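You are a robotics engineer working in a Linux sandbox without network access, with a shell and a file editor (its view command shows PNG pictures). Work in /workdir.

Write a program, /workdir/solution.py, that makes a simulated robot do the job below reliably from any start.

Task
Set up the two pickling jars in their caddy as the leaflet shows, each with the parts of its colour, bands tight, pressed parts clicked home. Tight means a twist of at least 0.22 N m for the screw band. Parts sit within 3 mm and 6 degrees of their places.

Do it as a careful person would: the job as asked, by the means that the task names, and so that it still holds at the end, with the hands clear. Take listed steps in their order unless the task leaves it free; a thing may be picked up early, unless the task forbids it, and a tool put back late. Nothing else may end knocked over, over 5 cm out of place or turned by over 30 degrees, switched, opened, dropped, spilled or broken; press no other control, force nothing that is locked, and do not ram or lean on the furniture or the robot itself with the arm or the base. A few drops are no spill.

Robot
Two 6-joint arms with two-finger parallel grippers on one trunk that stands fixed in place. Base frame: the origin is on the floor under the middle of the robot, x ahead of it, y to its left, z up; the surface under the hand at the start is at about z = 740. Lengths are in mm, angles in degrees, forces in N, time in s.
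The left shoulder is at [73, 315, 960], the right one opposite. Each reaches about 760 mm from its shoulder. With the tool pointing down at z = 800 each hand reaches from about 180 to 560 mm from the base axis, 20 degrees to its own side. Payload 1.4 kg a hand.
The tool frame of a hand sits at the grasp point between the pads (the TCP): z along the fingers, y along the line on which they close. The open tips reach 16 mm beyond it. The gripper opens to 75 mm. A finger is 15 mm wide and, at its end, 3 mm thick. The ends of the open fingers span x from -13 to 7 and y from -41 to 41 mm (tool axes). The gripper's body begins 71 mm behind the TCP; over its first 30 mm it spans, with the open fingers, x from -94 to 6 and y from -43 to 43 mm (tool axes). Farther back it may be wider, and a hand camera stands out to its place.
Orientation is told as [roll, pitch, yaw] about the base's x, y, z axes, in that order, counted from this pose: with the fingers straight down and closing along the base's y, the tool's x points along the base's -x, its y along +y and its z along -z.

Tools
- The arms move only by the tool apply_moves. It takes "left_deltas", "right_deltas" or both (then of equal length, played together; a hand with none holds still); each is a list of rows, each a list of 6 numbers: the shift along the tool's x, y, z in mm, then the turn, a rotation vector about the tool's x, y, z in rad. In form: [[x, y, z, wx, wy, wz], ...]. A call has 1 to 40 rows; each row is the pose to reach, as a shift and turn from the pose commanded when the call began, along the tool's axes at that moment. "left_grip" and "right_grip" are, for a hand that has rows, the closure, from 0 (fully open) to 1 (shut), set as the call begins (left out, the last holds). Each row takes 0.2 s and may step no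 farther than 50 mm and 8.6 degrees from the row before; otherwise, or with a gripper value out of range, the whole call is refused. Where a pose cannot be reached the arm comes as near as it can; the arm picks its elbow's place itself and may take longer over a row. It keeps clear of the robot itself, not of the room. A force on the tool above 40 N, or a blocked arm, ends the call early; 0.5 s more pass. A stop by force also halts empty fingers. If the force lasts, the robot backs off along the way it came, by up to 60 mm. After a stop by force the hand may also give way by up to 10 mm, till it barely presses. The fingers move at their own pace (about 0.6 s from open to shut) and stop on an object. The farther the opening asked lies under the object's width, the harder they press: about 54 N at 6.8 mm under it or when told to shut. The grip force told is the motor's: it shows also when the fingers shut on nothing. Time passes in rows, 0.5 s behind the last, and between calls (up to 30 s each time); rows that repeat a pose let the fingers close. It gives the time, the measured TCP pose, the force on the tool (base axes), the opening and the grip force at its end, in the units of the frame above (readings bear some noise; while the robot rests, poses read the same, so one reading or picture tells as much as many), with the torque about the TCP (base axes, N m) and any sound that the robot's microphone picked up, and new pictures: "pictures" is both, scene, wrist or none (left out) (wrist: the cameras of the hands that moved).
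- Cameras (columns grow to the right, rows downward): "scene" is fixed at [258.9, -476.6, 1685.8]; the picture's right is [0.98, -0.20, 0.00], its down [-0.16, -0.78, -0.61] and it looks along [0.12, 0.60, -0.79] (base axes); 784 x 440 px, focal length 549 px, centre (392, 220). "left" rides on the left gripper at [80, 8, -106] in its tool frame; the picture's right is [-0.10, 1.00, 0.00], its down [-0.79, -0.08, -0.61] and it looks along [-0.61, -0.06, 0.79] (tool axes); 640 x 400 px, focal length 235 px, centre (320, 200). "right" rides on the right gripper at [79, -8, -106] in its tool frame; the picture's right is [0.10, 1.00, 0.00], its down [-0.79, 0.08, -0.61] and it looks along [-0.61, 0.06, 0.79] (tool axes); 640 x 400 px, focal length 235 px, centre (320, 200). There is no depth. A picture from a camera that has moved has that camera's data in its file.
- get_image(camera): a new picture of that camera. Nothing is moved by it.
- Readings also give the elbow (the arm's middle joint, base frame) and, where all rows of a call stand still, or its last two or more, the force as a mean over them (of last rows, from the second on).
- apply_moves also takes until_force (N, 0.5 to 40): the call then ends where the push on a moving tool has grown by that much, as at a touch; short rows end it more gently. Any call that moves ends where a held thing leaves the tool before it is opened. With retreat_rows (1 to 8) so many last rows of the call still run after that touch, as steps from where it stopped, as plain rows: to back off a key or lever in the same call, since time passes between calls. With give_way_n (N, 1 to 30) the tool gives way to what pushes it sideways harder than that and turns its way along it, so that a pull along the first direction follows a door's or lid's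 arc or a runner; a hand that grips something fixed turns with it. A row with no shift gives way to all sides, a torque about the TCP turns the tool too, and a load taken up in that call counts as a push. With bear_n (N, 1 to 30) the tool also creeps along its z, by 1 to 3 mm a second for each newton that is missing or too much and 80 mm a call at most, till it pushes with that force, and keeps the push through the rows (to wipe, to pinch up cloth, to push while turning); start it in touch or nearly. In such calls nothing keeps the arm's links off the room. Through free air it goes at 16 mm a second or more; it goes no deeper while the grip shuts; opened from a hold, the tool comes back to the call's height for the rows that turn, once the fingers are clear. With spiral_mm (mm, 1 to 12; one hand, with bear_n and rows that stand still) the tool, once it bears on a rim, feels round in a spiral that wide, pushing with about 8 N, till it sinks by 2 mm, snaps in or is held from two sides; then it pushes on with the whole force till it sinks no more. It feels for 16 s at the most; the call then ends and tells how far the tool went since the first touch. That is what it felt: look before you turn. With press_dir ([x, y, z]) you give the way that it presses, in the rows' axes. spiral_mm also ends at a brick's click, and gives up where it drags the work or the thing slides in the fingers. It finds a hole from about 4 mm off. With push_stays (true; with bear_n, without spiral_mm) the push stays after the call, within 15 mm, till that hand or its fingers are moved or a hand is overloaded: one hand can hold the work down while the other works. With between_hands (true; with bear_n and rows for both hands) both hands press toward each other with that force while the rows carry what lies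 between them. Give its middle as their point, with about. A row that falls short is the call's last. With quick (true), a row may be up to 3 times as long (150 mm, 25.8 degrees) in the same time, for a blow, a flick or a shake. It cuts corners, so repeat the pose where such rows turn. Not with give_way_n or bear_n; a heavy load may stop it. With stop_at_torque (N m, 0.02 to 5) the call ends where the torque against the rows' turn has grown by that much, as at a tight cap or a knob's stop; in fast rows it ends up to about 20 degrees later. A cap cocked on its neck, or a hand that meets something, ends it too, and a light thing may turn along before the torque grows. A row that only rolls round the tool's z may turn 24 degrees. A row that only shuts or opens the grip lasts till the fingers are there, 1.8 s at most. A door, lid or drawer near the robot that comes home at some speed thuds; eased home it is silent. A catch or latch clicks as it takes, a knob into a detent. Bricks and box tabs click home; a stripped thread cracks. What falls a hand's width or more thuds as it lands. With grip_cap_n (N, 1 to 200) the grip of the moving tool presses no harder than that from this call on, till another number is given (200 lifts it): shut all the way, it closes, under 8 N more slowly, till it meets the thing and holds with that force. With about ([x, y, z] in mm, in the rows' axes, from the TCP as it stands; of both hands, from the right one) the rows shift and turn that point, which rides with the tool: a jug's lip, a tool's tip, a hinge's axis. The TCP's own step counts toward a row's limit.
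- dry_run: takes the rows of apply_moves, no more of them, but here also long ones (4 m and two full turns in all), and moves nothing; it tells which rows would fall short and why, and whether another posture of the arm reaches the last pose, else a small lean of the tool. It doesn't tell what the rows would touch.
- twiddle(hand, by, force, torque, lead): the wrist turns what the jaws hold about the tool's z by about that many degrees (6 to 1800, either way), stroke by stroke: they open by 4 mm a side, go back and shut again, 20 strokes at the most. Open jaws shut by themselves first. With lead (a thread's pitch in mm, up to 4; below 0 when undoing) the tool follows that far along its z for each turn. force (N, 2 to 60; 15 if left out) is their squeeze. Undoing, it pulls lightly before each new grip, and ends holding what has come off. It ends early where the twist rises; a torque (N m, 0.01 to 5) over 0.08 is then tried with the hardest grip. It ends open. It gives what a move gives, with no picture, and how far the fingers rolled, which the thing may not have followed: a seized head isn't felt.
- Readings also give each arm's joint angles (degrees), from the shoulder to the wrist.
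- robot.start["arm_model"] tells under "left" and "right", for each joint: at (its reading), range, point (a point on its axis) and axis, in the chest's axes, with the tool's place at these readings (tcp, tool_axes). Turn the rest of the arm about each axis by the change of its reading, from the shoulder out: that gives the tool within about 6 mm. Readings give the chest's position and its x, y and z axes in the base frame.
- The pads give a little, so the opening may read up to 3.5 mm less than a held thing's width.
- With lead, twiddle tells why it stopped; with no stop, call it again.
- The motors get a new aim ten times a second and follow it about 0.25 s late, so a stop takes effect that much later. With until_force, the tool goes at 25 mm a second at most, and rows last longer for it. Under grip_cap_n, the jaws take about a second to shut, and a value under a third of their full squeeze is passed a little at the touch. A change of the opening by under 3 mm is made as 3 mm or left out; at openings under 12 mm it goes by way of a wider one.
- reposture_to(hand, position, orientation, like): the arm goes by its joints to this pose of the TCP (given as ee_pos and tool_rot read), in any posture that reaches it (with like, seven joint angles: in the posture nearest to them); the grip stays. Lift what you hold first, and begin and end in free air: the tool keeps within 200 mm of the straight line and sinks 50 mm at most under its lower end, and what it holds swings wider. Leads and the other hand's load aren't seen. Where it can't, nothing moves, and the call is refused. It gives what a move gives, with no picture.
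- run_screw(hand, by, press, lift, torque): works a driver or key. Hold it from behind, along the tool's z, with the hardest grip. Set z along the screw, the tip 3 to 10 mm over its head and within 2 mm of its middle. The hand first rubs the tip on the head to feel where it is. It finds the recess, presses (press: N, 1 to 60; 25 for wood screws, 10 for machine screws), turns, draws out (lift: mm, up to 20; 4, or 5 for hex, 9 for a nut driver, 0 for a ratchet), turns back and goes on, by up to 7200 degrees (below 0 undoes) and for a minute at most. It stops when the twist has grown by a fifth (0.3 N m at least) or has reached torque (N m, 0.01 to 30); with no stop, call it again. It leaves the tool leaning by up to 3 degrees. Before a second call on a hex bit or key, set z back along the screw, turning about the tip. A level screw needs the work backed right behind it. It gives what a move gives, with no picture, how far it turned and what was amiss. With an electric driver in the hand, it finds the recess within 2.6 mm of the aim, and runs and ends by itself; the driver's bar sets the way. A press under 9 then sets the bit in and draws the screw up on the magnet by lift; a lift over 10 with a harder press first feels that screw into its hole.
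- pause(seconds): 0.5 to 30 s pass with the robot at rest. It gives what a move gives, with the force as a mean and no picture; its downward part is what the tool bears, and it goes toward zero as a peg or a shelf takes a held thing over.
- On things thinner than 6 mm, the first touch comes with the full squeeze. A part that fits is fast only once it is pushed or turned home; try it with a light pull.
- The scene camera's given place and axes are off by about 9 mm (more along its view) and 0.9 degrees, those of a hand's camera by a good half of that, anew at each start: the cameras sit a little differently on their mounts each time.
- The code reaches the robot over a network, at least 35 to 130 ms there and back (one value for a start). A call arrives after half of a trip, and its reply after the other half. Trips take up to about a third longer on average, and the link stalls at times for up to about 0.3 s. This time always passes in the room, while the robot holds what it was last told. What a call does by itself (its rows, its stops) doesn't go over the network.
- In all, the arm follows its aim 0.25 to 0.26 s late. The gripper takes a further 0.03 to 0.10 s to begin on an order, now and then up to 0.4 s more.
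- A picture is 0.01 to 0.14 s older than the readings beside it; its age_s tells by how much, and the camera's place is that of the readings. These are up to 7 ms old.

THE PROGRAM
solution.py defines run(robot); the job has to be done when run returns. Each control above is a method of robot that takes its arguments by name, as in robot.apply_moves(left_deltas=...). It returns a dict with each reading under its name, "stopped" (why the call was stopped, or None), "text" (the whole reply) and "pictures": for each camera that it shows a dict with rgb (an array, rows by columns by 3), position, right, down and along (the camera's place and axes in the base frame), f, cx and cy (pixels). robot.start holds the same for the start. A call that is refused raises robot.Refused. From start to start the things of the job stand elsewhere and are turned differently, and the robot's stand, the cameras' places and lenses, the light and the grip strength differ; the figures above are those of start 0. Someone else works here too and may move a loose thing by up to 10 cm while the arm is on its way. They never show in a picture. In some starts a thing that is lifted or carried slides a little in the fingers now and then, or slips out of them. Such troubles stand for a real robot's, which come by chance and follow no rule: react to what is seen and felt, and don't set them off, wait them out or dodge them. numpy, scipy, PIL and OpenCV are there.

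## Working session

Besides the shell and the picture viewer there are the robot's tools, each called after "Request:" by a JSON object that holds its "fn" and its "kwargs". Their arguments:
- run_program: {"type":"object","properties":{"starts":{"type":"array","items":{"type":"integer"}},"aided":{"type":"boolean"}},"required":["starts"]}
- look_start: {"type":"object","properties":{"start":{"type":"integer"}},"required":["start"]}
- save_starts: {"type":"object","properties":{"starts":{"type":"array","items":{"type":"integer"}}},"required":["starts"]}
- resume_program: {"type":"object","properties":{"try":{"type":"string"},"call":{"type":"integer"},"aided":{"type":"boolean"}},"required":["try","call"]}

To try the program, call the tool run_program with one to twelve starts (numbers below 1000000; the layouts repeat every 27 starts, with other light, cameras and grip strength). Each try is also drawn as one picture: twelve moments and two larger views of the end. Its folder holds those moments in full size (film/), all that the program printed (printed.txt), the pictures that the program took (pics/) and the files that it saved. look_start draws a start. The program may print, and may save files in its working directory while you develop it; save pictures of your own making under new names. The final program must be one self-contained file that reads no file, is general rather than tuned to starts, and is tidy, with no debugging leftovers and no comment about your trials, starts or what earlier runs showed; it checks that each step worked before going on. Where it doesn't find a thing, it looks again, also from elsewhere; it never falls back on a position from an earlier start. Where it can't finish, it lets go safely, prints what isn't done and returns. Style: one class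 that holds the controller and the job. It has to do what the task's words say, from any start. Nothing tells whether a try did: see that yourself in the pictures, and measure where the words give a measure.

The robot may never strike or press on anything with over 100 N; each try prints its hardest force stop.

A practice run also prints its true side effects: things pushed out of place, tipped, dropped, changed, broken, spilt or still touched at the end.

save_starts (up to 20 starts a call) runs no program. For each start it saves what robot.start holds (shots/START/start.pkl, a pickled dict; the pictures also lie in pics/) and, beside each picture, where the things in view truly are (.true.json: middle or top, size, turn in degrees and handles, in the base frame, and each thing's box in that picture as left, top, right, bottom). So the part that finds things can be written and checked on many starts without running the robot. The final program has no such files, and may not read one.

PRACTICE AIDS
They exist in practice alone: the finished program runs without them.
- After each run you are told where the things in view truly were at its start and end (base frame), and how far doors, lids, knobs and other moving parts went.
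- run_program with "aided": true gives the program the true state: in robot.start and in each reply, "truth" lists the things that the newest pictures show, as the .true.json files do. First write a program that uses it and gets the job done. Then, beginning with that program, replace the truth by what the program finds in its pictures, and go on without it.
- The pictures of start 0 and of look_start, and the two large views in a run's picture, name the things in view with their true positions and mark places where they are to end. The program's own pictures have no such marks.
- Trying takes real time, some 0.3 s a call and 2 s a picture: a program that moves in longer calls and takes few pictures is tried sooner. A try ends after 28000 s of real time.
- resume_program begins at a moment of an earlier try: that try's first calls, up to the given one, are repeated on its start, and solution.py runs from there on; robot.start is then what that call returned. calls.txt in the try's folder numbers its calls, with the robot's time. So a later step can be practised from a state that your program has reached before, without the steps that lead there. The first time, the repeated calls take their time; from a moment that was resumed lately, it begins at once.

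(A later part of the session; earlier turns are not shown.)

```bash
cd /workdir; sed -n 1,420p solution.py
```

```text
"""Sets up the two pickling jars in their caddy, step by step as the leaflet shows.

One Kalman filter holds the pose of every thing together with the errors of both arms and their
cameras; each hand picture updates it by fitting the outlines of the things' shapes to the edges.
Grasps, places to hand things over and paths are searched anew from that model before each move.
The arms are soft, so a push is commanded as the joint offsets that yield the wanted force.
Lengths are in mm, angles in rad unless they are given to np.radians, forces in N.
"""
from contextlib import contextmanager, suppress
from functools import cache
from itertools import accumulate, islice, product
from types import SimpleNamespace

import cv2
import numpy as np
from scipy.spatial.transform import Rotation

cv2.setNumThreads(1)

TABLE, CADDY_TOP = 740.0, 774.0
# The robot's plate and the shoulders on it, as boxes of lower and upper corner.
TRUNK = np.array([[[-200, -420, 790], [135, 420, 875]], [[-200, -380, 0], [100, 380, 1000]]])
UP = np.array([0.0, 0.0, 1.0])
DOWN = np.diag([-1.0, 1.0, -1.0])


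class Record(SimpleNamespace):
    """Named values; a record equals only itself."""

    __eq__, __ne__, __hash__ = object.__eq__, object.__ne__, object.__hash__


# ---------------------------------------------------------------- poses

def frame(p=(0, 0, 0), R=np.eye(3)):
    p, R = np.asarray(p, float), np.asarray(R, float)
    T = np.zeros(np.broadcast_shapes(p.shape[:-1], R.shape[:-2]) + (4, 4))
    T[..., :3, :3], T[..., :3, 3], T[..., 3, 3] = R, p, 1
    return T


def spin(axis, angle):
    c, s = np.cos(angle), np.sin(angle)
    i, j = (axis + 1) % 3, (axis + 2) % 3
    R = np.zeros(np.shape(angle) + (3, 3))
    R[..., axis, axis], R[..., i, i], R[..., j, j], R[..., i, j], R[..., j, i] = 1, c, c, -s, s
    return R


def inverse(T):
    R = np.swapaxes(T[..., :3, :3], -1, -2)
    return frame(-(R @ T[..., :3, 3:])[..., 0], R)


def apply(T, points):
    return points @ np.swapaxes(T[..., :3, :3], -1, -2) + T[..., None, :3, 3]


def step_to_pose(step):
    return frame(step[..., :3], Rotation.from_rotvec(step[..., 3:]).as_matrix())


def pose_to_step(T):
    return np.concatenate([T[..., :3, 3], Rotation.from_matrix(T[..., :3, :3]).as_rotvec()], -1)


def adjoint(T):
    R = T[:3, :3]
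    return np.block([[R, np.cross(T[:3, 3], R.T).T], [np.zeros((3, 3)), R]])


def heading(v):
    return np.arctan2(v[..., 1], v[..., 0])


def wrapped(angle):
    return (angle + np.pi) % (2 * np.pi) - np.pi


def length(v):
    return np.linalg.norm(v, axis=-1)


def ramp(x, low, high):
    return np.clip((x - low) / (high - low), 0, 1)


def doubt(shift, turn):
    """Covariance of a pose from its spreads in mm and degrees."""
    return np.diag(np.r_[np.broadcast_to(shift, 3), np.radians(np.broadcast_to(turn, 3))] ** 2)


# ---------------------------------------------------------------- arms

JOINTS = [0, 1, 3, 4, 5, 6]
AXES = [2, 1, 1, 1, 0, 2]
REST = np.radians([0, 0, 90, 90, 90, 0])
STRETCHED = np.radians(-57)
STIFFNESS = np.array([80.0, 80.0, 80.0, 10.0, 10.0, 10.0])
FRICTION = np.radians([0.19, 0.5, 0.35, 0.3, 0.36, 0.34])
# Spread of the joints' reading errors: offset, drift, play under load, flex per N m, backlash.
JOINT_DOUBT = np.radians([[1.5, 1.5, 1.5, 4.0, 2.0, 2.0],
                          [0.07, 0.04, 0.05, 0.12, 0.12, 0.1],
                          [0.0, 0.0, 0.0, 0.4, 0.25, 0.0],
                          [0.03, 0.05, 0.15, 0.6, 0.4, 0.0],
                          [0.15, 0.03, 0.03, 0.05, 0.08, 0.1]])


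def arm_geometry(model, chest):
    """Joint centres, signs and limits, with the angles counted from the posture REST."""
    points = np.array(model["point"])[JOINTS] + chest
    axes = np.array(model["axis"])[JOINTS]
    tcp = np.array(model["tcp"]) + chest
    back = REST - np.radians(model["at"])[JOINTS]
    for i in range(6):
        R = Rotation.from_rotvec(axes[i] * back[i]).as_matrix()
        points[i + 1:] = (points[i + 1:] - points[i]) @ R.T + points[i]
        axes[i + 1:] = axes[i + 1:] @ R.T
        tcp = R @ (tcp - points[i]) + points[i]
    points = points.round()
    points[4] = points[5] = points[5, 0], points[5, 1], points[4, 2]
    sign = np.sign(axes[range(6), AXES])
    limits = np.sort(sign[:, None] * (np.radians(model["range"])[JOINTS] - REST[:, None]), axis=1)
    limits[2:4, 0] = np.radians([-71, -165])
    return Record(points=points, tcp=tcp, sign=sign, limits=limits)


def links(geometry, q):
    """Poses of the six joints and of the tool."""
    T, poses = np.eye(4), []
    for i, offset in enumerate(np.diff(geometry.points, axis=0, prepend=0)):
        T = T @ frame(offset, spin(AXES[i], q[..., i]))
        poses.append(T)
    return np.stack(poses + [T @ frame(geometry.tcp - geometry.points[5], DOWN)], axis=-3)


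def tool_at(geometry, q):
    return links(geometry, q)[..., 6, :, :]


def joints_for(geometry, T):
    """Inverse kinematics; a pose out of reach yields the arm stretched toward it."""
    R = T[..., :3, :3] @ DOWN
    wrist = T[..., :3, 3] - R @ (geometry.tcp - geometry.points[5]) - geometry.points[0]
    swing = heading(wrist)
    M = spin(2, -swing) @ R
    slope = np.arctan2(M[..., 0, 2], M[..., 2, 2])
    stub, upper, fore, drop = np.diff(geometry.points[:5], axis=0) @ [1, 0, 1j]
    reach = length(wrist[..., :2]) + 1j * wrist[..., 2] - stub - drop * np.exp(-1j * slope)
    cosine = (abs(reach) ** 2 - abs(upper) ** 2 - abs(fore) ** 2) / (2 * abs(upper * fore))
    elbow = np.maximum(np.arccos(np.clip(cosine, -1, 1)) + np.angle(fore / upper), geometry.limits[2, 0])
    shoulder = np.angle((upper + fore * np.exp(-1j * elbow)) / reach)
    return np.stack([swing, shoulder, elbow, wrapped(slope - shoulder - elbow),
                     -np.arcsin(np.clip(M[..., 1, 2], -1, 1)), np.arctan2(M[..., 1, 0], M[..., 1, 1])], -1)


def joint_axes(poses):
    return np.stack([poses[..., i, :3, axis] for i, axis in enumerate(AXES)], axis=-2)


def torques(poses, point, force):
    """Joint torques (N m) of a force that acts at a point of the last link."""
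    lever = (point[..., None, :] - poses[..., :6, :3, 3]) / 1000
    return (np.cross(lever, np.asarray(force)[..., None, :]) * joint_axes(poses)).sum(-1)


def gravity_torques(poses):
    P = poses[..., :3, 3]
    hand = (poses[..., 6, :, :] @ [-44, 0, -100, 1])[..., :3]
    centres = [(P[..., i, :] + P[..., i + 1, :]) / 2 for i in (1, 2, 3)] + [P[..., 5, :], hand]
    return sum(torques(poses, centre, -9.81 * mass * UP) * (np.arange(6) <= i + 1)
               for i, (centre, mass) in enumerate(zip(centres, (1.4, 1.0, 0.45, 0.4, 0.7))))


def error_terms(geometry, q, load, slack):
    """What each row of JOINT_DOUBT is multiplied by, at a posture and a load on the tool."""
    poses = links(geometry, q)
    torque = gravity_torques(poses) + torques(poses, poses[..., 6, :3, 3], load)
    return np.stack(np.broadcast_arrays(1.0, 1.0, np.tanh(torque / 0.1), torque, slack), axis=-2)


# ---------------------------------------------------------------- shapes

def solid(profile, core=(0, 0), at=(0, 0), hole=False):
    """A rectangle of half sizes core, grown by the radius that the profile gives for each height."""
    r, z = np.array(profile, float).T
    return Record(r=r, z=z, rising=z + 1e-4 * np.arange(len(z)), core=np.array(core, float),
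                  at=np.array(at, float), hole=hole)


def ring(s, i, count=24):
    angle = (np.arange(count) + 0.5) * 2 * np.pi / count
    way = np.c_[np.cos(angle), np.sin(angle)]
    return np.c_[s.at + s.core * np.sign(way) + s.r[i] * way, np.full(count, s.z[i])]


def patches(solids):
    """Convex pieces that add to a silhouette, or cut from it, as pairs of corners and value."""
    return [(np.vstack([ring(s, i), ring(s, min(i + 1, len(s.r) - 1))]), int(not s.hole))
            for s in solids for i in range(max(len(s.r) - 1, 1))]


def finger_patches(opening):
    points = np.vstack([FINGER, [[7, 64, -68], [-90, 38, -62]]]) + [0, opening / 2 - 37.5, 0]
    return [(piece * [1, side, 1], 1) for piece in (points[1:6], points[[0, 1, 5, 6, 7]]) for side in (-1, 1)]


def shape(solids, lines=(), tinted=None, glass=(), clear_above=-1, **rest):
    """Opaque solids, lines drawn on them, the part that shows the thing's colour, and glass round them."""
    hull = glass or [s for s in solids if not s.hole]
    height = max(s.z[-1] for s in hull)
    radius = max(length(s.core) + s.r.max() for s in hull)
    return Record(solids=solids, lines=[np.array(line, float) for line in lines], glass=glass, hull=hull, clear_above=clear_above,
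                  tinted=patches(tinted or [s for s in solids if not s.hole]), height=height, radius=radius,
                  middle=UP * height / 2, bound=np.hypot(radius, height / 2), **rest)


def rectangle(centre, u, v):
    return [np.add(centre, np.multiply(u, a) + np.multiply(v, b))
            for a, b in ((-1, -1), (1, -1), (1, 1), (-1, 1), (-1, -1))]


POCKETS = {"purple": -68.0, "orange": 68.0}
TAG_Y = -43.7
LABEL = np.array([0, -29.6, 47.6])
LEAFLET = np.array([[0, 212, 0], [0, -212, 0], [145, -212, 267], [145, 212, 267]])
FINGER = np.array([[6, 62.6, -52], [6, 45.4, -11.6], [5.6, 40.7, 16.1], [5.6, 38, 16.1],
                   [-7.4, 37.6, 14.6], [-47, 39.5, -31]])

SHAPES = {
    "caddy": shape(
        [solid([(0, 0), (0, 34)], (125, 55)), solid([(10.4, 10), (10.4, 34)], hole=True)]
        + [solid([(2, 10), (2, 32), (4, 34)], (28, 28), (x, 0), hole=True) for x in POCKETS.values()],
        [rectangle((x, TAG_Y, 34), (28.4, 0, 0), (0, 6.9, 0)) for x in POCKETS.values()], turns=2),
    "jar": shape(
        [solid([(7.3, 4.2), (7.3, 72.8)], (19.5, 19.5))], [rectangle(LABEL, (20.5, 0, 0), (0, 0, 11.7))],
        glass=[solid([(8, 0), (8, 78.2)], (21, 21)), solid([(25, 78.2), (25, 102)])], clear_above=65, turns=4),
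    "weight": shape([solid([(18.8, 0), (20, 2), (20, 8.7), (6.8, 8.7), (6.8, 25.6), (4.8, 27.5)])], turns=0),
    "lid": shape([solid([(19.5, 0), (21, 4.8), (25, 4.8), (25, 7.3), (11.9, 7.3), (11.9, 18)]),
                  solid([(7, 0), (7, 16), (8.2, 18)], hole=True)], turns=0),
    "band": shape([solid([(29, 0), (29, 12.7), (28, 15)]),
                   solid([(25.5, 0), (25.5, 13), (20.3, 13), (20.3, 15)], hole=True)],
                  tinted=[solid([(29, 13), (28, 15)]), solid([(20.3, 14)], hole=True)], turns=0),
    "grommet": shape([solid([(5.4, 0), (7, 2), (7, 8), (11, 8), (11, 17)]),
                      solid([(3.7, 0), (3.7, 16), (4.7, 17)], hole=True)], turns=0),
    "airlock": shape([solid([(2.4, 0), (3.4, 1), (3.4, 13), (7.3, 13), (16.5, 18.3), (16.5, 21.9),
                             (4.1, 21.9), (4.1, 50.3), (2.5, 52)])],
                     glass=[solid([(3.4, 0), (3.4, 18.3)]), solid([(16.5, 18.3), (16.5, 60)])], turns=0),
    "bell": shape([solid([(11, 0), (11, 28.8), (6, 30)]), solid([(9.5, 0), (9.5, 28)], hole=True)], turns=0),
    "cap": shape([solid([(19.5, 0), (19.5, 12.4), (10, 14)]), solid([(17, 0), (17, 11)], hole=True)], turns=0),
    "tamper": shape([solid([(10, 0), (10, 32), (6.9, 46), (6.9, 70), (11, 81), (11, 98), (7, 104)])], turns=0),
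    "holder": shape([solid([(24, 0), (24, 11), (19.7, 30)]), solid([(11, 11), (11, 30)], hole=True)], turns=0),
    "block": shape([solid([(0, 0), (0, 21.5)], (24, 24)), solid([(3.9, 5), (3.9, 21.5)], hole=True)], turns=4),
    "fingers": Record(solids=[], glass=[], clear_above=-99, lines=[FINGER, FINGER * [1, -1, 1]], tinted=finger_patches(75),
                      middle=np.zeros(3), bound=60),
}
HOLDER_FLOOR = 11.0
SHAPES["stand"] = shape(SHAPES["holder"].hull + [solid(np.c_[s.r, s.z + HOLDER_FLOOR]) for s in SHAPES["tamper"].hull],
                        turns=0)


def corners(form):
    return np.vstack([ring(s, i, 8) for s in form.hull for i in range(len(s.r))])


def radial(s, P):
    d = np.abs(P[..., :2] - s.at) - s.core
    x, y = d[..., 0], d[..., 1]
    return np.hypot(np.maximum(x, 0), np.maximum(y, 0)) + np.minimum(np.maximum(x, y), 0)


def inside(solids, P, skin=0.15):
    result, z = np.zeros(P.shape[:-1], bool), P[..., 2]
    for s in solids:
        beyond = radial(s, P) - np.interp(z, s.rising, s.r)
        if s.hole:
            result &= (beyond > skin) | (z < s.z[0] - skin) | (z > s.z[-1] + skin)
        else:
            result |= (beyond < -skin) & (z > s.z[0] + skin) & (z < s.z[-1] - skin)
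    return result


def distance(form, P):
    """About how far points in a shape's frame lie from its hull; below zero inside."""
    result = np.inf
    for s in form.hull:
        out = radial(s, P)
        for r, low, high in zip(np.maximum(s.r[:-1], s.r[1:]), s.z[:-1], s.z[1:]):
            if high > low:
                x, y = out - r, np.maximum(low - P[..., 2], P[..., 2] - high)
                result = np.minimum(result, np.hypot(np.maximum(x, 0), np.maximum(y, 0)) + np.minimum(np.maximum(x, y), 0))
    return result


def outline(solids, lines, eye, spacing):
    """Points and tangents along lines, along the creases of solids and along their limbs as seen from eye."""
    points, tangents = [], []
    segments = [pair for line in lines for pair in zip(line[:-1], line[1:])]
    for s in solids:
        for i, (r, z) in enumerate(zip(s.r, s.z)):
            if s.core.any():
                for k, side in product((0, 1), (-1, 1)):
                    along, across = np.eye(3)[k], np.eye(3)[1 - k]
                    middle = np.r_[s.at, z] + side * (s.core[1 - k] + r) * across
                    segments.append((middle - s.core[k] * along, middle + s.core[k] * along))
            if r > 2:
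                points.append(ring(s, i, 4 * int(np.clip(1.6 * r / spacing, 1 if s.core.any() else 3, 18))))
                outward = points[-1][:, :2] - s.at
                tangents.append(np.cross(UP, np.c_[outward - s.core * np.sign(outward), np.zeros(len(outward))]))
            if s.hole or i == 0 or z - s.z[i - 1] < 2.5:
                continue
            for corner in set(product(*zip(s.core, -s.core))):
                away, below = eye[:2] - corner, np.r_[corner, s.z[i - 1]]
                cosine = (r + (r - s.r[i - 1]) / (z - s.z[i - 1]) * (eye[2] - z)) / (length(away) + 1e-6)
                angles = heading(away) + np.arccos(cosine) * np.array([-1, 1]) if abs(cosine) < 1 else np.zeros(0)
                ways = [way for way in spin(2, angles)[:, :, 0] if (way[:2] * corner >= 0).all()] if r else [0 * UP]
                segments += [(below + s.r[i - 1] * way, np.r_[corner, z] + r * way) for way in ways]
    for start, end in segments:
        count = int(np.clip(length(end - start) / spacing, 1, 40))
        points.append(start + (np.arange(count)[:, None] + 0.5) / count * (end - start))
        tangents.append(np.tile(end - start, (count, 1)))
    tangents = np.vstack(tangents)
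    return np.vstack(points), tangents / length(tangents)[:, None]


RAY = np.r_[0.6:30:1.1, 30:60:3, 60:260:10]


def hidden(form, points, eye):
    """Which points the shape hides from eye, both given in its own frame."""
    way = (eye - points) / length(eye - points)[:, None]
    nearest = ((form.middle - points) * way).sum(1)
    passing = (length(points + nearest[:, None] * way - form.middle) < form.bound) & (nearest > -form.bound)
    steps = np.maximum(nearest[passing] - form.bound, 0)[:, None] + RAY[RAY < 2 * form.bound]
    result = np.zeros(len(points), bool)
    result[passing] = inside(form.solids, points[passing, None] + steps[..., None] * way[passing, None]).any(1)
    return result


# ---------------------------------------------------------------- pictures

def unshaded(r, b, l):
    """The colour ratios without the warm cast that shade gives."""
    shade = np.clip(-l, 0, 1.3)
    return r - 0.08 * shade, b + 0.17 * shade, l


def greenness(r, b, l):
    return ramp(r, 0.06, 0.03) * ramp(b, 0.15, 0.08)


def whiteness(r, b, l):
    """White in full light, in deep shade or overexposed."""
    shaded = ramp(l, -1.6, -1.3) * ramp(r, 0.08, 0.12) * ramp(b, 0.1, 0.05)
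    plain = ramp(r, 0.02, 0.06) * ramp(b, -0.19, -0.11) * np.maximum(ramp(l, -0.7, -0.4), shaded)
    return ramp(r, 0.38, 0.3) * np.maximum(plain, ramp(b, 0.05, 0.09) * ramp(l, 0.06, 0.14))


# How far a pixel is of a colour, from its log red/green, log blue/green and log brightness,
# each counted from that of the table.
TINTS = {
    "table": greenness,
    "ground": lambda r, b, l: greenness(*unshaded(r, b, l)),
    "purple": lambda r, b, l: ramp(np.minimum(r, b), 0.1, 0.4),
    "orange": lambda r, b, l: ramp(np.minimum(r - 0.1, -b), 0.15, 0.45),
    "carrot": lambda r, b, l: ramp(r, 0.15, 0.35) * ramp(b, -0.05, -0.2),
    "cabbage": lambda r, b, l: ramp(r, 0.1, 0.3) * ramp(b, -0.05, 0.1),
    "brown": lambda r, b, l: ramp(r, 0.25, 0.45),
    "wood": lambda r, b, l: ramp(r, 0.1, 0.22) * ramp(r, 0.55, 0.45) * ramp(b, -0.1, -0.22),
    "white": lambda r, b, l: whiteness(*unshaded(r, b, l)),
    "dark": lambda r, b, l: ramp(l, -0.6, -1.0) * ramp(r, 0.0, 0.05) * ramp(r, 0.4, 0.3),
    "metal": lambda r, b, l: ramp(r, 0.03, 0.11) * ramp(r, 0.45, 0.35) * ramp(abs(b), 0.3, 0.2),
}


def develop(view, green):
    """Gives a view its colour ratios, counted from the table's colour nearby; returns the table's mean colour."""
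    logs = np.log(cv2.GaussianBlur(view.rgb.astype(np.float32), (0, 0), 0.7) + 4)
    ratios = np.dstack([logs[..., 0] - logs[..., 1], logs[..., 2] - logs[..., 1], logs.mean(2)])
    lit = ~view.mask & (view.rgb[..., 1] > 24)
    greenest = min(np.percentile(ratios[..., 0] + ~lit, 3), green[0] + 0.05)
    table = lit & (ratios[..., 0] < greenest + 0.05) & (abs(ratios[..., 1] - green[1]) < 0.2)
    if table.sum() > 4000:
        green = np.median(ratios[table], axis=0)
    ratios -= green
    for _ in range(5):
        table = lit & (ratios[..., 0] < 0.035) & (abs(ratios[..., 1]) < 0.2)
        small = cv2.resize(np.dstack([ratios * table[..., None], table]).astype(np.float32), None,
                           fx=0.125, fy=0.125, interpolation=cv2.INTER_AREA)
        small = cv2.GaussianBlur(small, (0, 0), 2.5)
        ratios -= cv2.resize(small[..., :3] / (small[..., 3:] + 0.1), table.shape[::-1])
    view.ratios, view.tints = ratios.astype(np.float16), {}
    return green


def tint(view, colour):
    if colour not in view.tints:
        share = TINTS[colour](*np.moveaxis(view.ratios.astype(np.float32), 2, 0))
        view.tints[colour] = np.uint8(255 * share)
    return view.tints[colour]


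def project(view, P):
    return P[..., :2] / np.maximum(P[..., 2:], 5) * view.f + view.centre


def sample(image, uv):
    """Interpolated values at pixels given as rows x columns x 2; zero outside the image."""
    return cv2.remap(image, uv.astype(np.float32), None, cv2.INTER_LINEAR).astype(np.float32)


def in_sight(view, P, masked=True):
    """Which points, given in the camera's frame, lie in the picture and not behind the gripper."""
    uv = project(view, P)
    size = np.array(view.mask.shape[::-1])
    column, row = np.moveaxis(np.clip(uv, 0, size - 1).astype(int), -1, 0)
    return (P[..., 2] > 20) & ((uv > 4) & (uv < size - 5)).all(-1) & ~(view.mask[row, column] & masked)


def silhouette(view, pieces, A):
```

```bash
cd /workdir; grep -n -i -E "truth|open\(|pickle|imwrite|\.save|debug|TODO|start [0-9]|run [0-9]|trial|earlier run|sleep" solution.py; echo ---; grep -n "^class \|^def " solution.py; echo ---; awk 'length>130 {print FILENAME": "FNR": "length}' solution.py; python3 -m pyflakes solution.py 2>&1 | head
```

```text
688:PICKLES = {"purple": "cabbage", "orange": "carrot"}
766:class Pickler:
796:        shade = PICKLES[colour] if kind == "jar" else PLAIN.get(kind, colour)
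947:        def trial(A, covariance, coarse):
959:        trials = [(start, spread, False), (start, spread, True)] + [(start, spread + loose, True)] * bool(loose.any())
960:        for A, covariance, coarse in trials + [(A, spread + loose, True) for A in scattered(start, spread + loose, 16) if thorough]:
961:            fitted, margin = trial(A, covariance, coarse), 0.03 if covariance is spread or not thing.parent else 0.14
970:                rivals = [trial(A, spread + wide, share == 1 and k % 2) for k, A in enumerate(scattered(rival.A, share * wide, 36))]
2247:    Pickler(robot).work()
---
27:class Record(SimpleNamespace):
35:def frame(p=(0, 0, 0), R=np.eye(3)):
42:def spin(axis, angle):
50:def inverse(T):
55:def apply(T, points):
59:def step_to_pose(step):
63:def pose_to_step(T):
67:def adjoint(T):
72:def heading(v):
76:def wrapped(angle):
80:def length(v):
84:def ramp(x, low, high):
88:def doubt(shift, turn):
109:def arm_geometry(model, chest):
128:def links(geometry, q):
137:def tool_at(geometry, q):
141:def joints_for(geometry, T):
157:def joint_axes(poses):
161:def torques(poses, point, force):
167:def gravity_torques(poses):
175:def error_terms(geometry, q, load, slack):
184:def solid(profile, core=(0, 0), at=(0, 0), hole=False):
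191:def ring(s, i, count=24):
197:def patches(solids):
203:def finger_patches(opening):
208:def shape(solids, lines=(), tinted=None, glass=(), clear_above=-1, **rest):
218:def rectangle(centre, u, v):
262:def corners(form):
266:def radial(s, P):
272:def inside(solids, P, skin=0.15):
283:def distance(form, P):
295:def outline(solids, lines, eye, spacing):
329:def hidden(form, points, eye):
342:def unshaded(r, b, l):
348:def greenness(r, b, l):
352:def whiteness(r, b, l):
376:def develop(view, green):
396:def tint(view, colour):
403:def project(view, P):
407:def sample(image, uv):
412:def in_sight(view, P, masked=True):
420:def silhouette(view, pieces, A):
433:def grown(image, pixels):
437:def gripper_mask(view, tool, opening):
443:def pixel_rates(view, A, points, tangents):
453:def colour_steps(share, uv, inward, reach):
463:def edge_steps(view, uv, normal, reach):
479:def on_edges(view, P, tangents):
487:def sides(view, pieces, A, points, tangents):
494:def edges(view, form, A):
506:def fit(view, form, colour, A, expected, covariance, visible, coarse=True):
550:def misfit(fitted, expected, covariance):
558:def on_plane(view, camera, uv, height):
563:def sightings(view, camera, form, colour, stances, ignored, level=TABLE):
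622:def hand_balls(opening):
627:def arm_balls(poses):
633:def hand_pose(point, yaw, pitch):
638:def lean(tool):
643:def rolled(tools, angles):
650:def raised(T, height):
654:def joint_margin(geometry, q):
658:def trunk_gap(geometry, q, balls):
664:def paced(geometry, postures, speed):
675:def subdivided(geometry, start, commands):
720:def ancestors(thing):
724:def title(thing):
728:def tilt(pose):
732:def pad_height(thing, pitch):
740:def standing(yaw=0.0):
744:def resting(kind, tilt, yaws):
751:def stances(kind, upset=False):
758:class Mishap(Exception):
762:class DeadEnd(Mishap):
766:class Pickler:
2246:def run(robot):
---
solution.py: 960: 132
solution.py: 970: 132
solution.py: 1000: 134
solution.py: 1117: 133
solution.py: 1954: 131
solution.py: 2100: 132
python3.13: No module named pyflakes
```

```bash
cd /workdir; sed -n 615,1010p solution.py
```

```text
    [-44, 5, -32, 5], [-58, 5, -45, 6], [-75, 5, -55, 7], [-88, 4, -62, 6], [-25, 8, -40, 9], [-35, 10, -60, 12],
    [-58, 8, -62, 9]])
BODY_BALLS = np.array([[x, y, -86, 18] for x in (-10, -44, -78) for y in (-29, 0, 29)] + [
    [-44, 0, -122, 38], [-44, 0, -166, 42], [87, 0, -115, 25], [55, 0, -135, 18], [20, 0, -140, 18]])
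ARM_RADII = np.array([45, 40, 40])


def hand_balls(opening):
    finger = FINGER_BALLS + [0, opening / 2, 0, 0]
    return np.vstack([finger, finger * [1, -1, 1, 1], BODY_BALLS])


def arm_balls(poses):
    """Centres of balls round the wrist and the forearm."""
    elbow, wrist = poses[..., 2, :3, 3], poses[..., 3, :3, 3]
    return np.stack([wrist, 0.7 * wrist + 0.3 * elbow, 0.4 * wrist + 0.6 * elbow], axis=-2)


def hand_pose(point, yaw, pitch):
    """The tool's pose with the pads at a point; below zero, pitch swings the fingers ahead."""
    return frame(point, spin(2, yaw) @ spin(1, pitch) @ DOWN) @ frame(-PAD)


def lean(tool):
    """A tool's pitch in degrees."""
    return np.degrees(np.arctan2(tool[..., 2, 0], -tool[..., 2, 2]))


def rolled(tools, angles):
    """Tools turned about their pads so that one finger sinks and the other rises."""
    pads = apply(tools, PAD[None])[..., 0, :]
    turns = np.cross(tools[..., :3, 1], UP) * angles[..., None]
    return frame(pads, Rotation.from_rotvec(turns.reshape(-1, 3)).as_matrix().reshape(turns.shape + (3,))) @ frame(-pads) @ tools


def raised(T, height):
    return frame(np.multiply.outer(height, UP)) @ T


def joint_margin(geometry, q):
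    return np.minimum(q - geometry.limits[:, 0], geometry.limits[:, 1] - q).min(-1)


def trunk_gap(geometry, q, balls):
    """How far the hand stays from the zone that the robot keeps clear round its trunk."""
    P = apply(tool_at(geometry, q), balls[:, :3])
    return (np.minimum(*(length(P - np.clip(P, *box)) for box in TRUNK)) - balls[:, 3]).min(-1) - 28


def paced(geometry, postures, speed):
    """Rows of postures along a path, with a soft start and end, at a speed in mm a row."""
    postures = np.array(postures)
    turns = np.degrees(abs(np.diff(postures, axis=0)))
    shifts = length(np.diff(tool_at(geometry, postures)[:, :3, 3], axis=0))
    way = np.r_[0, np.cumsum(np.max([turns.max(1) / 3, turns.sum(1) / 7, shifts / speed], axis=0) + 1e-6)]
    count = int(way[-1] + min(way[-1], 2) + 1)
    steps = np.minimum(np.minimum(np.arange(1, count + 1), np.arange(count, 0, -1)), 3)
    return np.column_stack([np.interp(np.cumsum(steps) * way[-1] / steps.sum(), way, q) for q in postures.T])


def subdivided(geometry, start, commands):
    """The commands within the joints' limits, with rows put in where a step would be too long."""
    commands = np.clip(np.vstack([start, commands]), *geometry.limits.T)
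    tools = tool_at(geometry, commands)
    steps = pose_to_step(inverse(tools[:-1]) @ tools[1:])
    counts = 1 + np.maximum(length(steps[:, :3]) / 47, length(steps[:, 3:]) / 0.14).astype(int)
    return np.vstack([np.linspace(a, b, count + 1)[1:] for a, b, count in zip(commands, commands[1:], counts)])

# ---------------------------------------------------------------- the job

SIDES = ("left", "right")
COLOURS = ("purple", "orange")
STACK = ("jar", "weight", "lid", "band", "grommet", "airlock", "bell", "cap")
PICKLES = {"purple": "cabbage", "orange": "carrot"}
PLAIN = {"caddy": "brown", "weight": "white", "bell": "white", "band": "metal",
         "tamper": "wood", "holder": "wood", "block": "wood"}
MAP = np.stack(np.meshgrid(np.arange(100, 1200, 10.0), np.arange(-1000, 1000, 10.0), TABLE, indexing="ij"), -1)[:, :, 0]


# How a part is held: its width, the lowest height of the fingertips, the squeeze, its weight, the best lean of the
# fingers with its leeway, and the most roll, in degrees. Where it goes: on what and how high; how far above that place it
# meets the mouth, below which height it stays in when let go, and at which it is let go or rests under the given push.
# How it lies: the height of its widest section, and the tilts at which it can rest, the usual one first.
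COLUMNS = "width floor squeeze weight lean leeway roll on height depth stays rest push waist tilts".split()
PARTS = {kind: Record(**dict(zip(COLUMNS, row))) for kind, row in {
    "jar": (50, 91, 200, 3.8, -10, 25, 0, "caddy", 10, 24, 2.8, 0, 2, 50, (0,)),
    "weight": (13.6, 15, 30, 0.4, -20, 10, 10, "jar", 73.3, 29, 4.3, 1.5, 0, 5, (0, 90, 128)),
    "lid": (23.8, 9, 40, 0, -10, 25, 0, "jar", 97, 5, 2.8, 0, 6, 6, (0, 141, 180)),
    "band": (58, 2.5, 40, 0, -5, 20, 0, "jar", 92.3, 12, 9.2, 6.2, 4, 7, (0, 90, 180)),
    "grommet": (22, 9.5, 6, 0, -10, 20, 20, "lid", 10.5, 7.5, 3, 2, 6, 12.5, (0, 56, 90, 180)),
    "airlock": (33, 30, 30, 0, -10, 20, 0, "grommet", 2.5, 14.5, 11.5, 5, 0, 38, (90, 180)),
    "bell": (22, 24, 15, 0, -10, 25, 30, "airlock", 26, 34, 22, 11.5, 0, 17, (0, 90, 180)),
    "cap": (39, 2.5, 30, 0, -10, 20, 0, "airlock", 49, 11, 8, 1, 4, 6, (0, 90, 180)),
    "tamper": (22, 83, 30, 0.2, -20, 25, 0, "caddy", 10, 24, 2.8, 0, 2, 89, (0, 90))}.items()}
CLICKING = ("grommet", "airlock", "cap")
FLAT_TOPPED = ("grommet", "cap")
FASTENED = CLICKING + ("band",)
LOOSE = ("weight", "bell")
TIGHT = 0.37
MOST_LEAD = np.radians(10)
RELAY, HOPELESS = 5, 60
INNER_VIEWS = [(280, 300, 950, -25, 3), (300, 110, 950, -5, 0), (450, 120, 980, -35, -20), (440, 310, 980, -5, -15)]
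OUTER_VIEWS = [(470, 500, 980, 10, -18), (300, 500, 950, 35, 0)]


def ancestors(thing):
    return [thing] + ancestors(thing.parent) if hasattr(thing, "kind") else []


def title(thing):
    return f"{thing.jar} {thing.kind}" if thing.jar else thing.kind


def tilt(pose):
    return np.degrees(np.arccos(np.clip(pose[2, 2], -1, 1)))


def pad_height(thing, pitch):
    """How high above a part's foot the pads take it: to fit it, or to set it upright."""
    part, tips = PARTS[thing.kind], 7 * (abs(np.cos(pitch)) + abs(np.sin(pitch)))
    if not thing.righting:
        return part.floor + tips
    return np.where(np.cos(pitch) > 0, np.maximum(part.waist, 2.5 + tips), np.minimum(part.waist, thing.form.height - 2.5 - tips))


def standing(yaw=0.0):
    return frame(R=spin(2, yaw))


def resting(kind, tilt, yaws):
    """Poses of a thing on the plane z = 0, its middle above the origin and its top tipped toward each yaw."""
    form, angle = SHAPES[kind], np.radians(tilt)
    height = max((s.r * np.sin(angle) + (form.height / 2 - s.z) * np.cos(angle)).max() for s in form.hull)
    return list(frame(height * UP, spin(2, np.asarray(yaws)) @ spin(1, angle)) @ frame(-form.middle))


def stances(kind, upset=False):
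    """The poses in which a thing may lie on the table: as it is laid out or, after a fall, all."""
    turns, tilts = SHAPES[kind].turns, PARTS[kind].tilts[:None if upset else 1] if kind in PARTS else (0,)
    return [pose for tilt in tilts for pose in resting(kind, tilt, np.radians(
        np.arange(0, 360 / turns, 7.5) if turns else np.arange(0, 360, 15 if tilt % 180 else 360)))]


class Mishap(Exception):
    """A move did not go as planned."""


class DeadEnd(Mishap):
    """Trying the same again would not help."""


class Pickler:
    """The controller and the job."""

    def __init__(self, robot):
        self.robot = robot
        self.covariance = np.zeros((0, 0))
        self.nodes, self.chance = [], np.random.default_rng(0)
        self.arms = [self.new_arm(side, robot.start) for side in SIDES]
        self.things = [self.new_thing(kind, colour) for kind in STACK for colour in COLOURS]
        self.caddy, self.tamper, self.holder = (self.new_thing(kind) for kind in ("caddy", "tamper", "holder"))
        self.things += [self.caddy, self.tamper, self.holder, self.new_thing("block"), self.new_thing("block")]
        self.stand_tamper()
        self.leaflet, self.active, self.order, self.shyness = None, self.arms[0], [], 0
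        self.table = np.zeros(MAP.shape[:2], bool)
        self.table_edges = np.zeros((0, 3))

    # ------------------------------------------------------------ the model and its filter

    def new_slot(self, covariance):
        size = len(self.covariance)
        self.covariance = np.pad(self.covariance, (0, len(covariance)))
        self.covariance[size:, size:] = covariance
        return slice(size, size + len(covariance))

    def new_node(self, parent, local, covariance, **rest):
        slot = self.new_slot(covariance)
        self.nodes.append(Record(parent=parent, local=local, slot=slot, loose=np.zeros((6, 6)), **rest))
        return self.nodes[-1]

    def new_thing(self, kind, colour=None):
        shade = PICKLES[colour] if kind == "jar" else PLAIN.get(kind, colour)
        return self.new_node(None, frame(), np.zeros((6, 6)), kind=kind, jar=colour, shade=shade, form=SHAPES[kind],
                             known=False, sought=False, upset=False, seen=None, misses=0, snags=0, fast=False, done=False,
                             righting=False, threaded=False, width=0, clearest=0, faces=np.zeros(4))

    def new_arm(self, side, start):
        geometry = arm_geometry(start["arm_model"][side], np.round(start["chest position"]))
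        foot = geometry.points[0]
        base = self.new_node(None, frame(foot), doubt((15, 6, 6), (0.4, 0.8, 0.01)))
        arm = Record(side=side, geometry=geometry, base=base, errors=np.zeros(JOINT_DOUBT.shape), held=None,
                     slot=self.new_slot(np.diag(JOINT_DOUBT.ravel() ** 2)), slack=np.zeros(6), load=np.zeros(3),
                     outward=np.sign(foot[1]), opening=start[side + "_gripper_width"], astray=True, out=False,
                     green=np.array([0.0, -0.18, 4.7]), shut=False, goal=np.zeros(6), shunned=[], taken_at=None)
        arm.q = arm.command = self.joints_read(arm, start)
        arm.present = arm.q, arm.slack
        picture = start["pictures"][side]
        axes = Rotation.from_matrix(np.c_[picture["right"], picture["down"], picture["along"]]).as_matrix()
        mount = inverse(tool_at(geometry, arm.q)) @ frame(picture["position"], axes)
        arm.camera = self.new_node(arm, mount, doubt(5, 0.5))
        arm.fingers = self.new_node(arm, frame(), np.zeros((6, 6)), kind="fingers", form=SHAPES["fingers"], shade="dark")
        return arm

    @staticmethod
    def joints_read(arm, reply):
        """The joint readings, sharpened by the finer reading of the tool's position."""
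        q = arm.geometry.sign * (np.radians(reply[arm.side + "_joint angles"])[JOINTS] - REST)
        poses = links(arm.geometry, q)
        rates = np.cross(joint_axes(poses), poses[6, :3, 3] - poses[:6, :3, 3])
        return q + rates @ np.linalg.solve(rates.T @ rates + 2e4 * np.eye(3), reply[arm.side + "_ee_pos"] - poses[6, :3, 3])

    def locate(self, node):
        """A node's pose in the base frame, and how the filter's state moves it. An arm stands for its tool."""
        if node is None:
            return np.eye(4), np.zeros((6, len(self.covariance)))
        if hasattr(node, "geometry"):
            T, rates = self.locate(node.base)
            terms = error_terms(node.geometry, node.q, node.load, node.slack)
            poses = T @ frame(-node.geometry.points[0]) @ links(node.geometry, node.q + (terms * node.errors).sum(0))
            axes = joint_axes(poses)
            screws = np.c_[np.cross(poses[:6, :3, 3], axes), axes].T
            rates[:, node.slot] = (screws[:, None] * terms).reshape(6, -1)
            return poses[6], rates
        T, rates = self.locate(node.parent)
        T = T @ node.local
        rates[:, node.slot] = adjoint(T)
        return T, rates

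    def pose(self, node):
        if node is None or hasattr(node, "geometry"):
            return self.locate(node)[0]
        return self.pose(node.parent) @ node.local

    def middle(self, thing):
        return apply(self.pose(thing), thing.form.middle[None])[0]

    def relative(self, origin, node):
        (A, origin_rates), (B, rates) = self.locate(origin), self.locate(node)
        return inverse(A) @ B, adjoint(inverse(B)) @ (rates - origin_rates)

    def attach(self, thing, parent, local, covariance, loose=np.zeros((6, 6))):
        """Starts a thing's estimate anew, at a pose in its parent's frame; loose is how it may shift unnoticed."""
        thing.parent, thing.local, thing.loose, thing.known, thing.misses = parent, local, loose, True, 0
        self.covariance[thing.slot], self.covariance[:, thing.slot] = 0, 0
        self.covariance[thing.slot, thing.slot] = covariance

    def stand_tamper(self):
        self.attach(self.tamper, self.holder, frame(HOLDER_FLOOR * UP), doubt((0.7, 0.7, 0.3), (1.5, 1.5, 0)))
        self.tamper.known, self.tamper.upset = self.holder.known, False

    def put_on_table(self, thing, pose, shift, turn):
        axes = np.kron(np.eye(2), pose[:3, :3])
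        turns = bool(thing.form.turns or abs(pose[2, 2]) < 0.95)
        self.attach(thing, None, pose, axes.T @ doubt((shift, shift, 0.1), (0.1, 0.1, turn * turns)) @ axes,
                    axes.T @ doubt((3, 3, 0), (0, 0, turns * min(200 / thing.form.radius, 8))) @ axes)

    def assume(self, arm, q, slack):
        """Takes a new posture; the drift of the joints fades with the way gone."""
        keep = np.exp(-abs(q - arm.q).sum() / np.radians(25) - 0.03)
        drift = np.arange(6, 12) + arm.slot.start
        arm.q, arm.slack = q, slack
        arm.errors[1] *= keep
        self.covariance[drift] *= keep
        self.covariance[:, drift] *= keep
        self.covariance[drift, drift] += (1 - keep ** 2) * JOINT_DOUBT[1] ** 2

    def correct(self, origin, node, fitted):
        """The iterated update of the filter by a pose that was fitted to a picture."""
        H, b, total = fitted.H, fitted.b, np.zeros(len(self.covariance))
        for _ in range(3):
            A, rates = self.relative(origin, node)
            gain = self.covariance @ rates.T @ np.linalg.inv(np.eye(6) + H @ rates @ self.covariance @ rates.T)
            change = gain @ (b - H @ (pose_to_step(inverse(fitted.A) @ A) - rates @ total)) - total
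            total += change
            steps = step_to_pose(np.array([change[other.slot] for other in self.nodes]))
            for other, step in zip(self.nodes, steps):
                other.local = other.local @ step
            for arm in self.arms:
                arm.errors += change[arm.slot].reshape(JOINT_DOUBT.shape)
            if abs(change).max() < 0.5:
                break
        self.covariance -= gain @ H @ rates @ self.covariance
        self.covariance = (self.covariance + self.covariance.T) / 2

    # ------------------------------------------------------------ seeing

    def new_view(self, arm, picture):
        view = Record(arm=arm, q=arm.q, slack=arm.slack, opening=arm.opening, rgb=picture["rgb"], f=picture["f"],
                      centre=np.array([picture["cx"], picture["cy"]]) - 0.5, mask=np.zeros(picture["rgb"].shape[:2], bool))
        view.mask = gripper_mask(view, inverse(arm.camera.local), view.opening)
        arm.green = develop(view, arm.green)
        return view

    def recall(self, view):
        """Puts the arm of the model where it stood for a picture, and gives the camera's pose."""
        if view.arm.q is not view.q:
            self.assume(view.arm, view.q, view.slack)
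        return self.pose(view.arm.camera)

    def visible(self, view, thing, points, A, absent=None):
        """Which points of a thing neither the gripper nor any known thing hides, but for the absent one."""
        P = apply(A, points)
        if thing.kind == "fingers":
            return in_sight(view, P, False) & (points[:, 2] > -45)
        at_tool = apply(view.arm.camera.local, P)
        between = (abs(at_tool[:, 1]) < view.opening / 2 + 1) & (length(at_tool) < 60)
        seen = in_sight(view, P, ~between)
        camera = self.pose(view.arm.camera)
        for other in self.things:
            if other.known and other is not absent and seen.any():
                B = inverse(A) if other is thing else inverse(self.pose(other)) @ camera
                seen[seen] = ~hidden(other.form, apply(B, P[seen]), B[:3, 3])
        return seen

    def shown_edges(self, view, things, absent=None):
        """Points and tangents, in the camera's frame, of those edges of things that are in sight."""
        found = []
        for thing in things:
            A = self.relative(view.arm.camera, thing)[0]
            points, tangents = edges(view, thing.form, A)
            found.append(np.c_[apply(A, points), tangents @ A[:3, :3].T][self.visible(view, thing, points, A, absent)])
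        return np.hsplit(np.vstack(found), 2)

    def observe(self, view, thing, start=None, thorough=False, least=0.0):
        """Fits a thing to a picture and learns from it. True if it's there, False if not, None if out of sight."""
        expected, rates = self.relative(view.arm.camera, thing)
        spread, loose = rates @ self.covariance @ rates.T, thing.loose * (4 if thorough else 1)
        mistakable = thing.shade in COLOURS and thing.parent and not (thing.done or thing.fast)
        if mistakable:
            backdrop, tangents = self.shown_edges(view, ancestors(self.seat_of(thing)[0])[:2], thing)
            marks = on_edges(view, backdrop, tangents)

        def trial(A, covariance, coarse):
            fitted = fit(view, thing.form, thing.shade, A, expected, covariance,
                         lambda points, A: self.visible(view, thing, points, A), coarse)
            if fitted and mistakable:
                behind = hidden(thing.form, apply(inverse(fitted.A), backdrop), inverse(fitted.A)[:3, 3])
                fitted.merit -= 2 * max(marks[behind].sum() / (behind.sum() + 6) - 0.3, 0)
            return fitted

        def scattered(A, covariance, count):
            return A @ step_to_pose(self.chance.multivariate_normal(np.zeros(6), covariance, count, check_valid="ignore"))

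        best, start = None, expected if start is None else start
        trials = [(start, spread, False), (start, spread, True)] + [(start, spread + loose, True)] * bool(loose.any())
        for A, covariance, coarse in trials + [(A, spread + loose, True) for A in scattered(start, spread + loose, 16) if thorough]:
            fitted, margin = trial(A, covariance, coarse), 0.03 if covariance is spread or not thing.parent else 0.14
            if fitted and (not best or fitted.merit > best.merit + margin and (fitted.count > 40 or covariance is spread)):
                best = fitted
            if best and best.merit > 0.45 + 0.1 * thorough:
                break
        slid = thorough and thing.parent in self.arms
        if best and best.support < 0.62 and (slid or thing.kind == "jar" and not thing.done and best.count > 150):
            rival, wide = best, 1.5 * loose if slid else doubt(4, (2.5, 2.5, 5))
            for share in (1, 0.25, 0.06):
                rivals = [trial(A, spread + wide, share == 1 and k % 2) for k, A in enumerate(scattered(rival.A, share * wide, 36))]
                rival = max(filter(None, [rival] + rivals), key=lambda fitted: fitted.merit)
            if rival.merit > best.merit + 0.1 and rival.support > 0.5:
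                best, loose = rival, loose + wide
        thing.fitted = best
        if not best or best.merit < least - 0.08 * (thing.parent in self.arms):
            return False if best else None
        if misfit(best, expected, spread) > 25:
            self.covariance[thing.slot, thing.slot] += loose
        self.correct(view.arm.camera, thing, best)
        if thing.kind == "jar":
            self.read_label(view, thing)
        return True

    def observe_all(self, view):
        """Fits the things that appear large enough, the largest first, and notes which were seen."""
        camera = self.recall(view)
        for thing in self.things:
            thing.seen, thing.size = None, thing.form.bound * view.f / length(self.pose(thing)[:3, 3] - camera[:3, 3])
        for thing in sorted(self.things, key=lambda thing: -thing.size):
            if thing.known and thing.size > 7 and not (thing.done and thing.kind in LOOSE):
                thing.seen = self.observe(view, thing)

    def distrust(self, arm, factor):
        """Takes into the filter that an arm's joints may have drifted more than usual."""
        drift = np.arange(6, 12) + arm.slot.start
        self.covariance[drift, drift] += (factor * JOINT_DOUBT[1]) ** 2

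    def refit_stack(self, view, jar):
        """Searches for a jar and the parts on it as one body, if together they fit the picture badly."""
        parts = [thing for thing in self.things if jar in ancestors(thing) and (thing.done or thing.fast) and thing.kind not in LOOSE]
        P, tangents = self.shown_edges(view, parts)
        marks = on_edges(view, P, tangents)
        if len(parts) < 2 or len(P) < 100 or marks.mean() > 0.6:
            return
        shifts = self.chance.normal(0, (2, 2, 1), (200, 3)) @ self.pose(view.arm.camera)[:3, :3]
        scores = [on_edges(view, P + shift, tangents).mean() for shift in shifts]
        if max(scores) > marks.mean() + 0.05:
            self.covariance[jar.slot, jar.slot] += doubt((1.5, 1.5, 0.5), (0, 0, 1))
            self.distrust(view.arm, 4)
            start = frame(shifts[np.argmax(scores)]) @ self.relative(view.arm.camera, parts[-1])[0]
```

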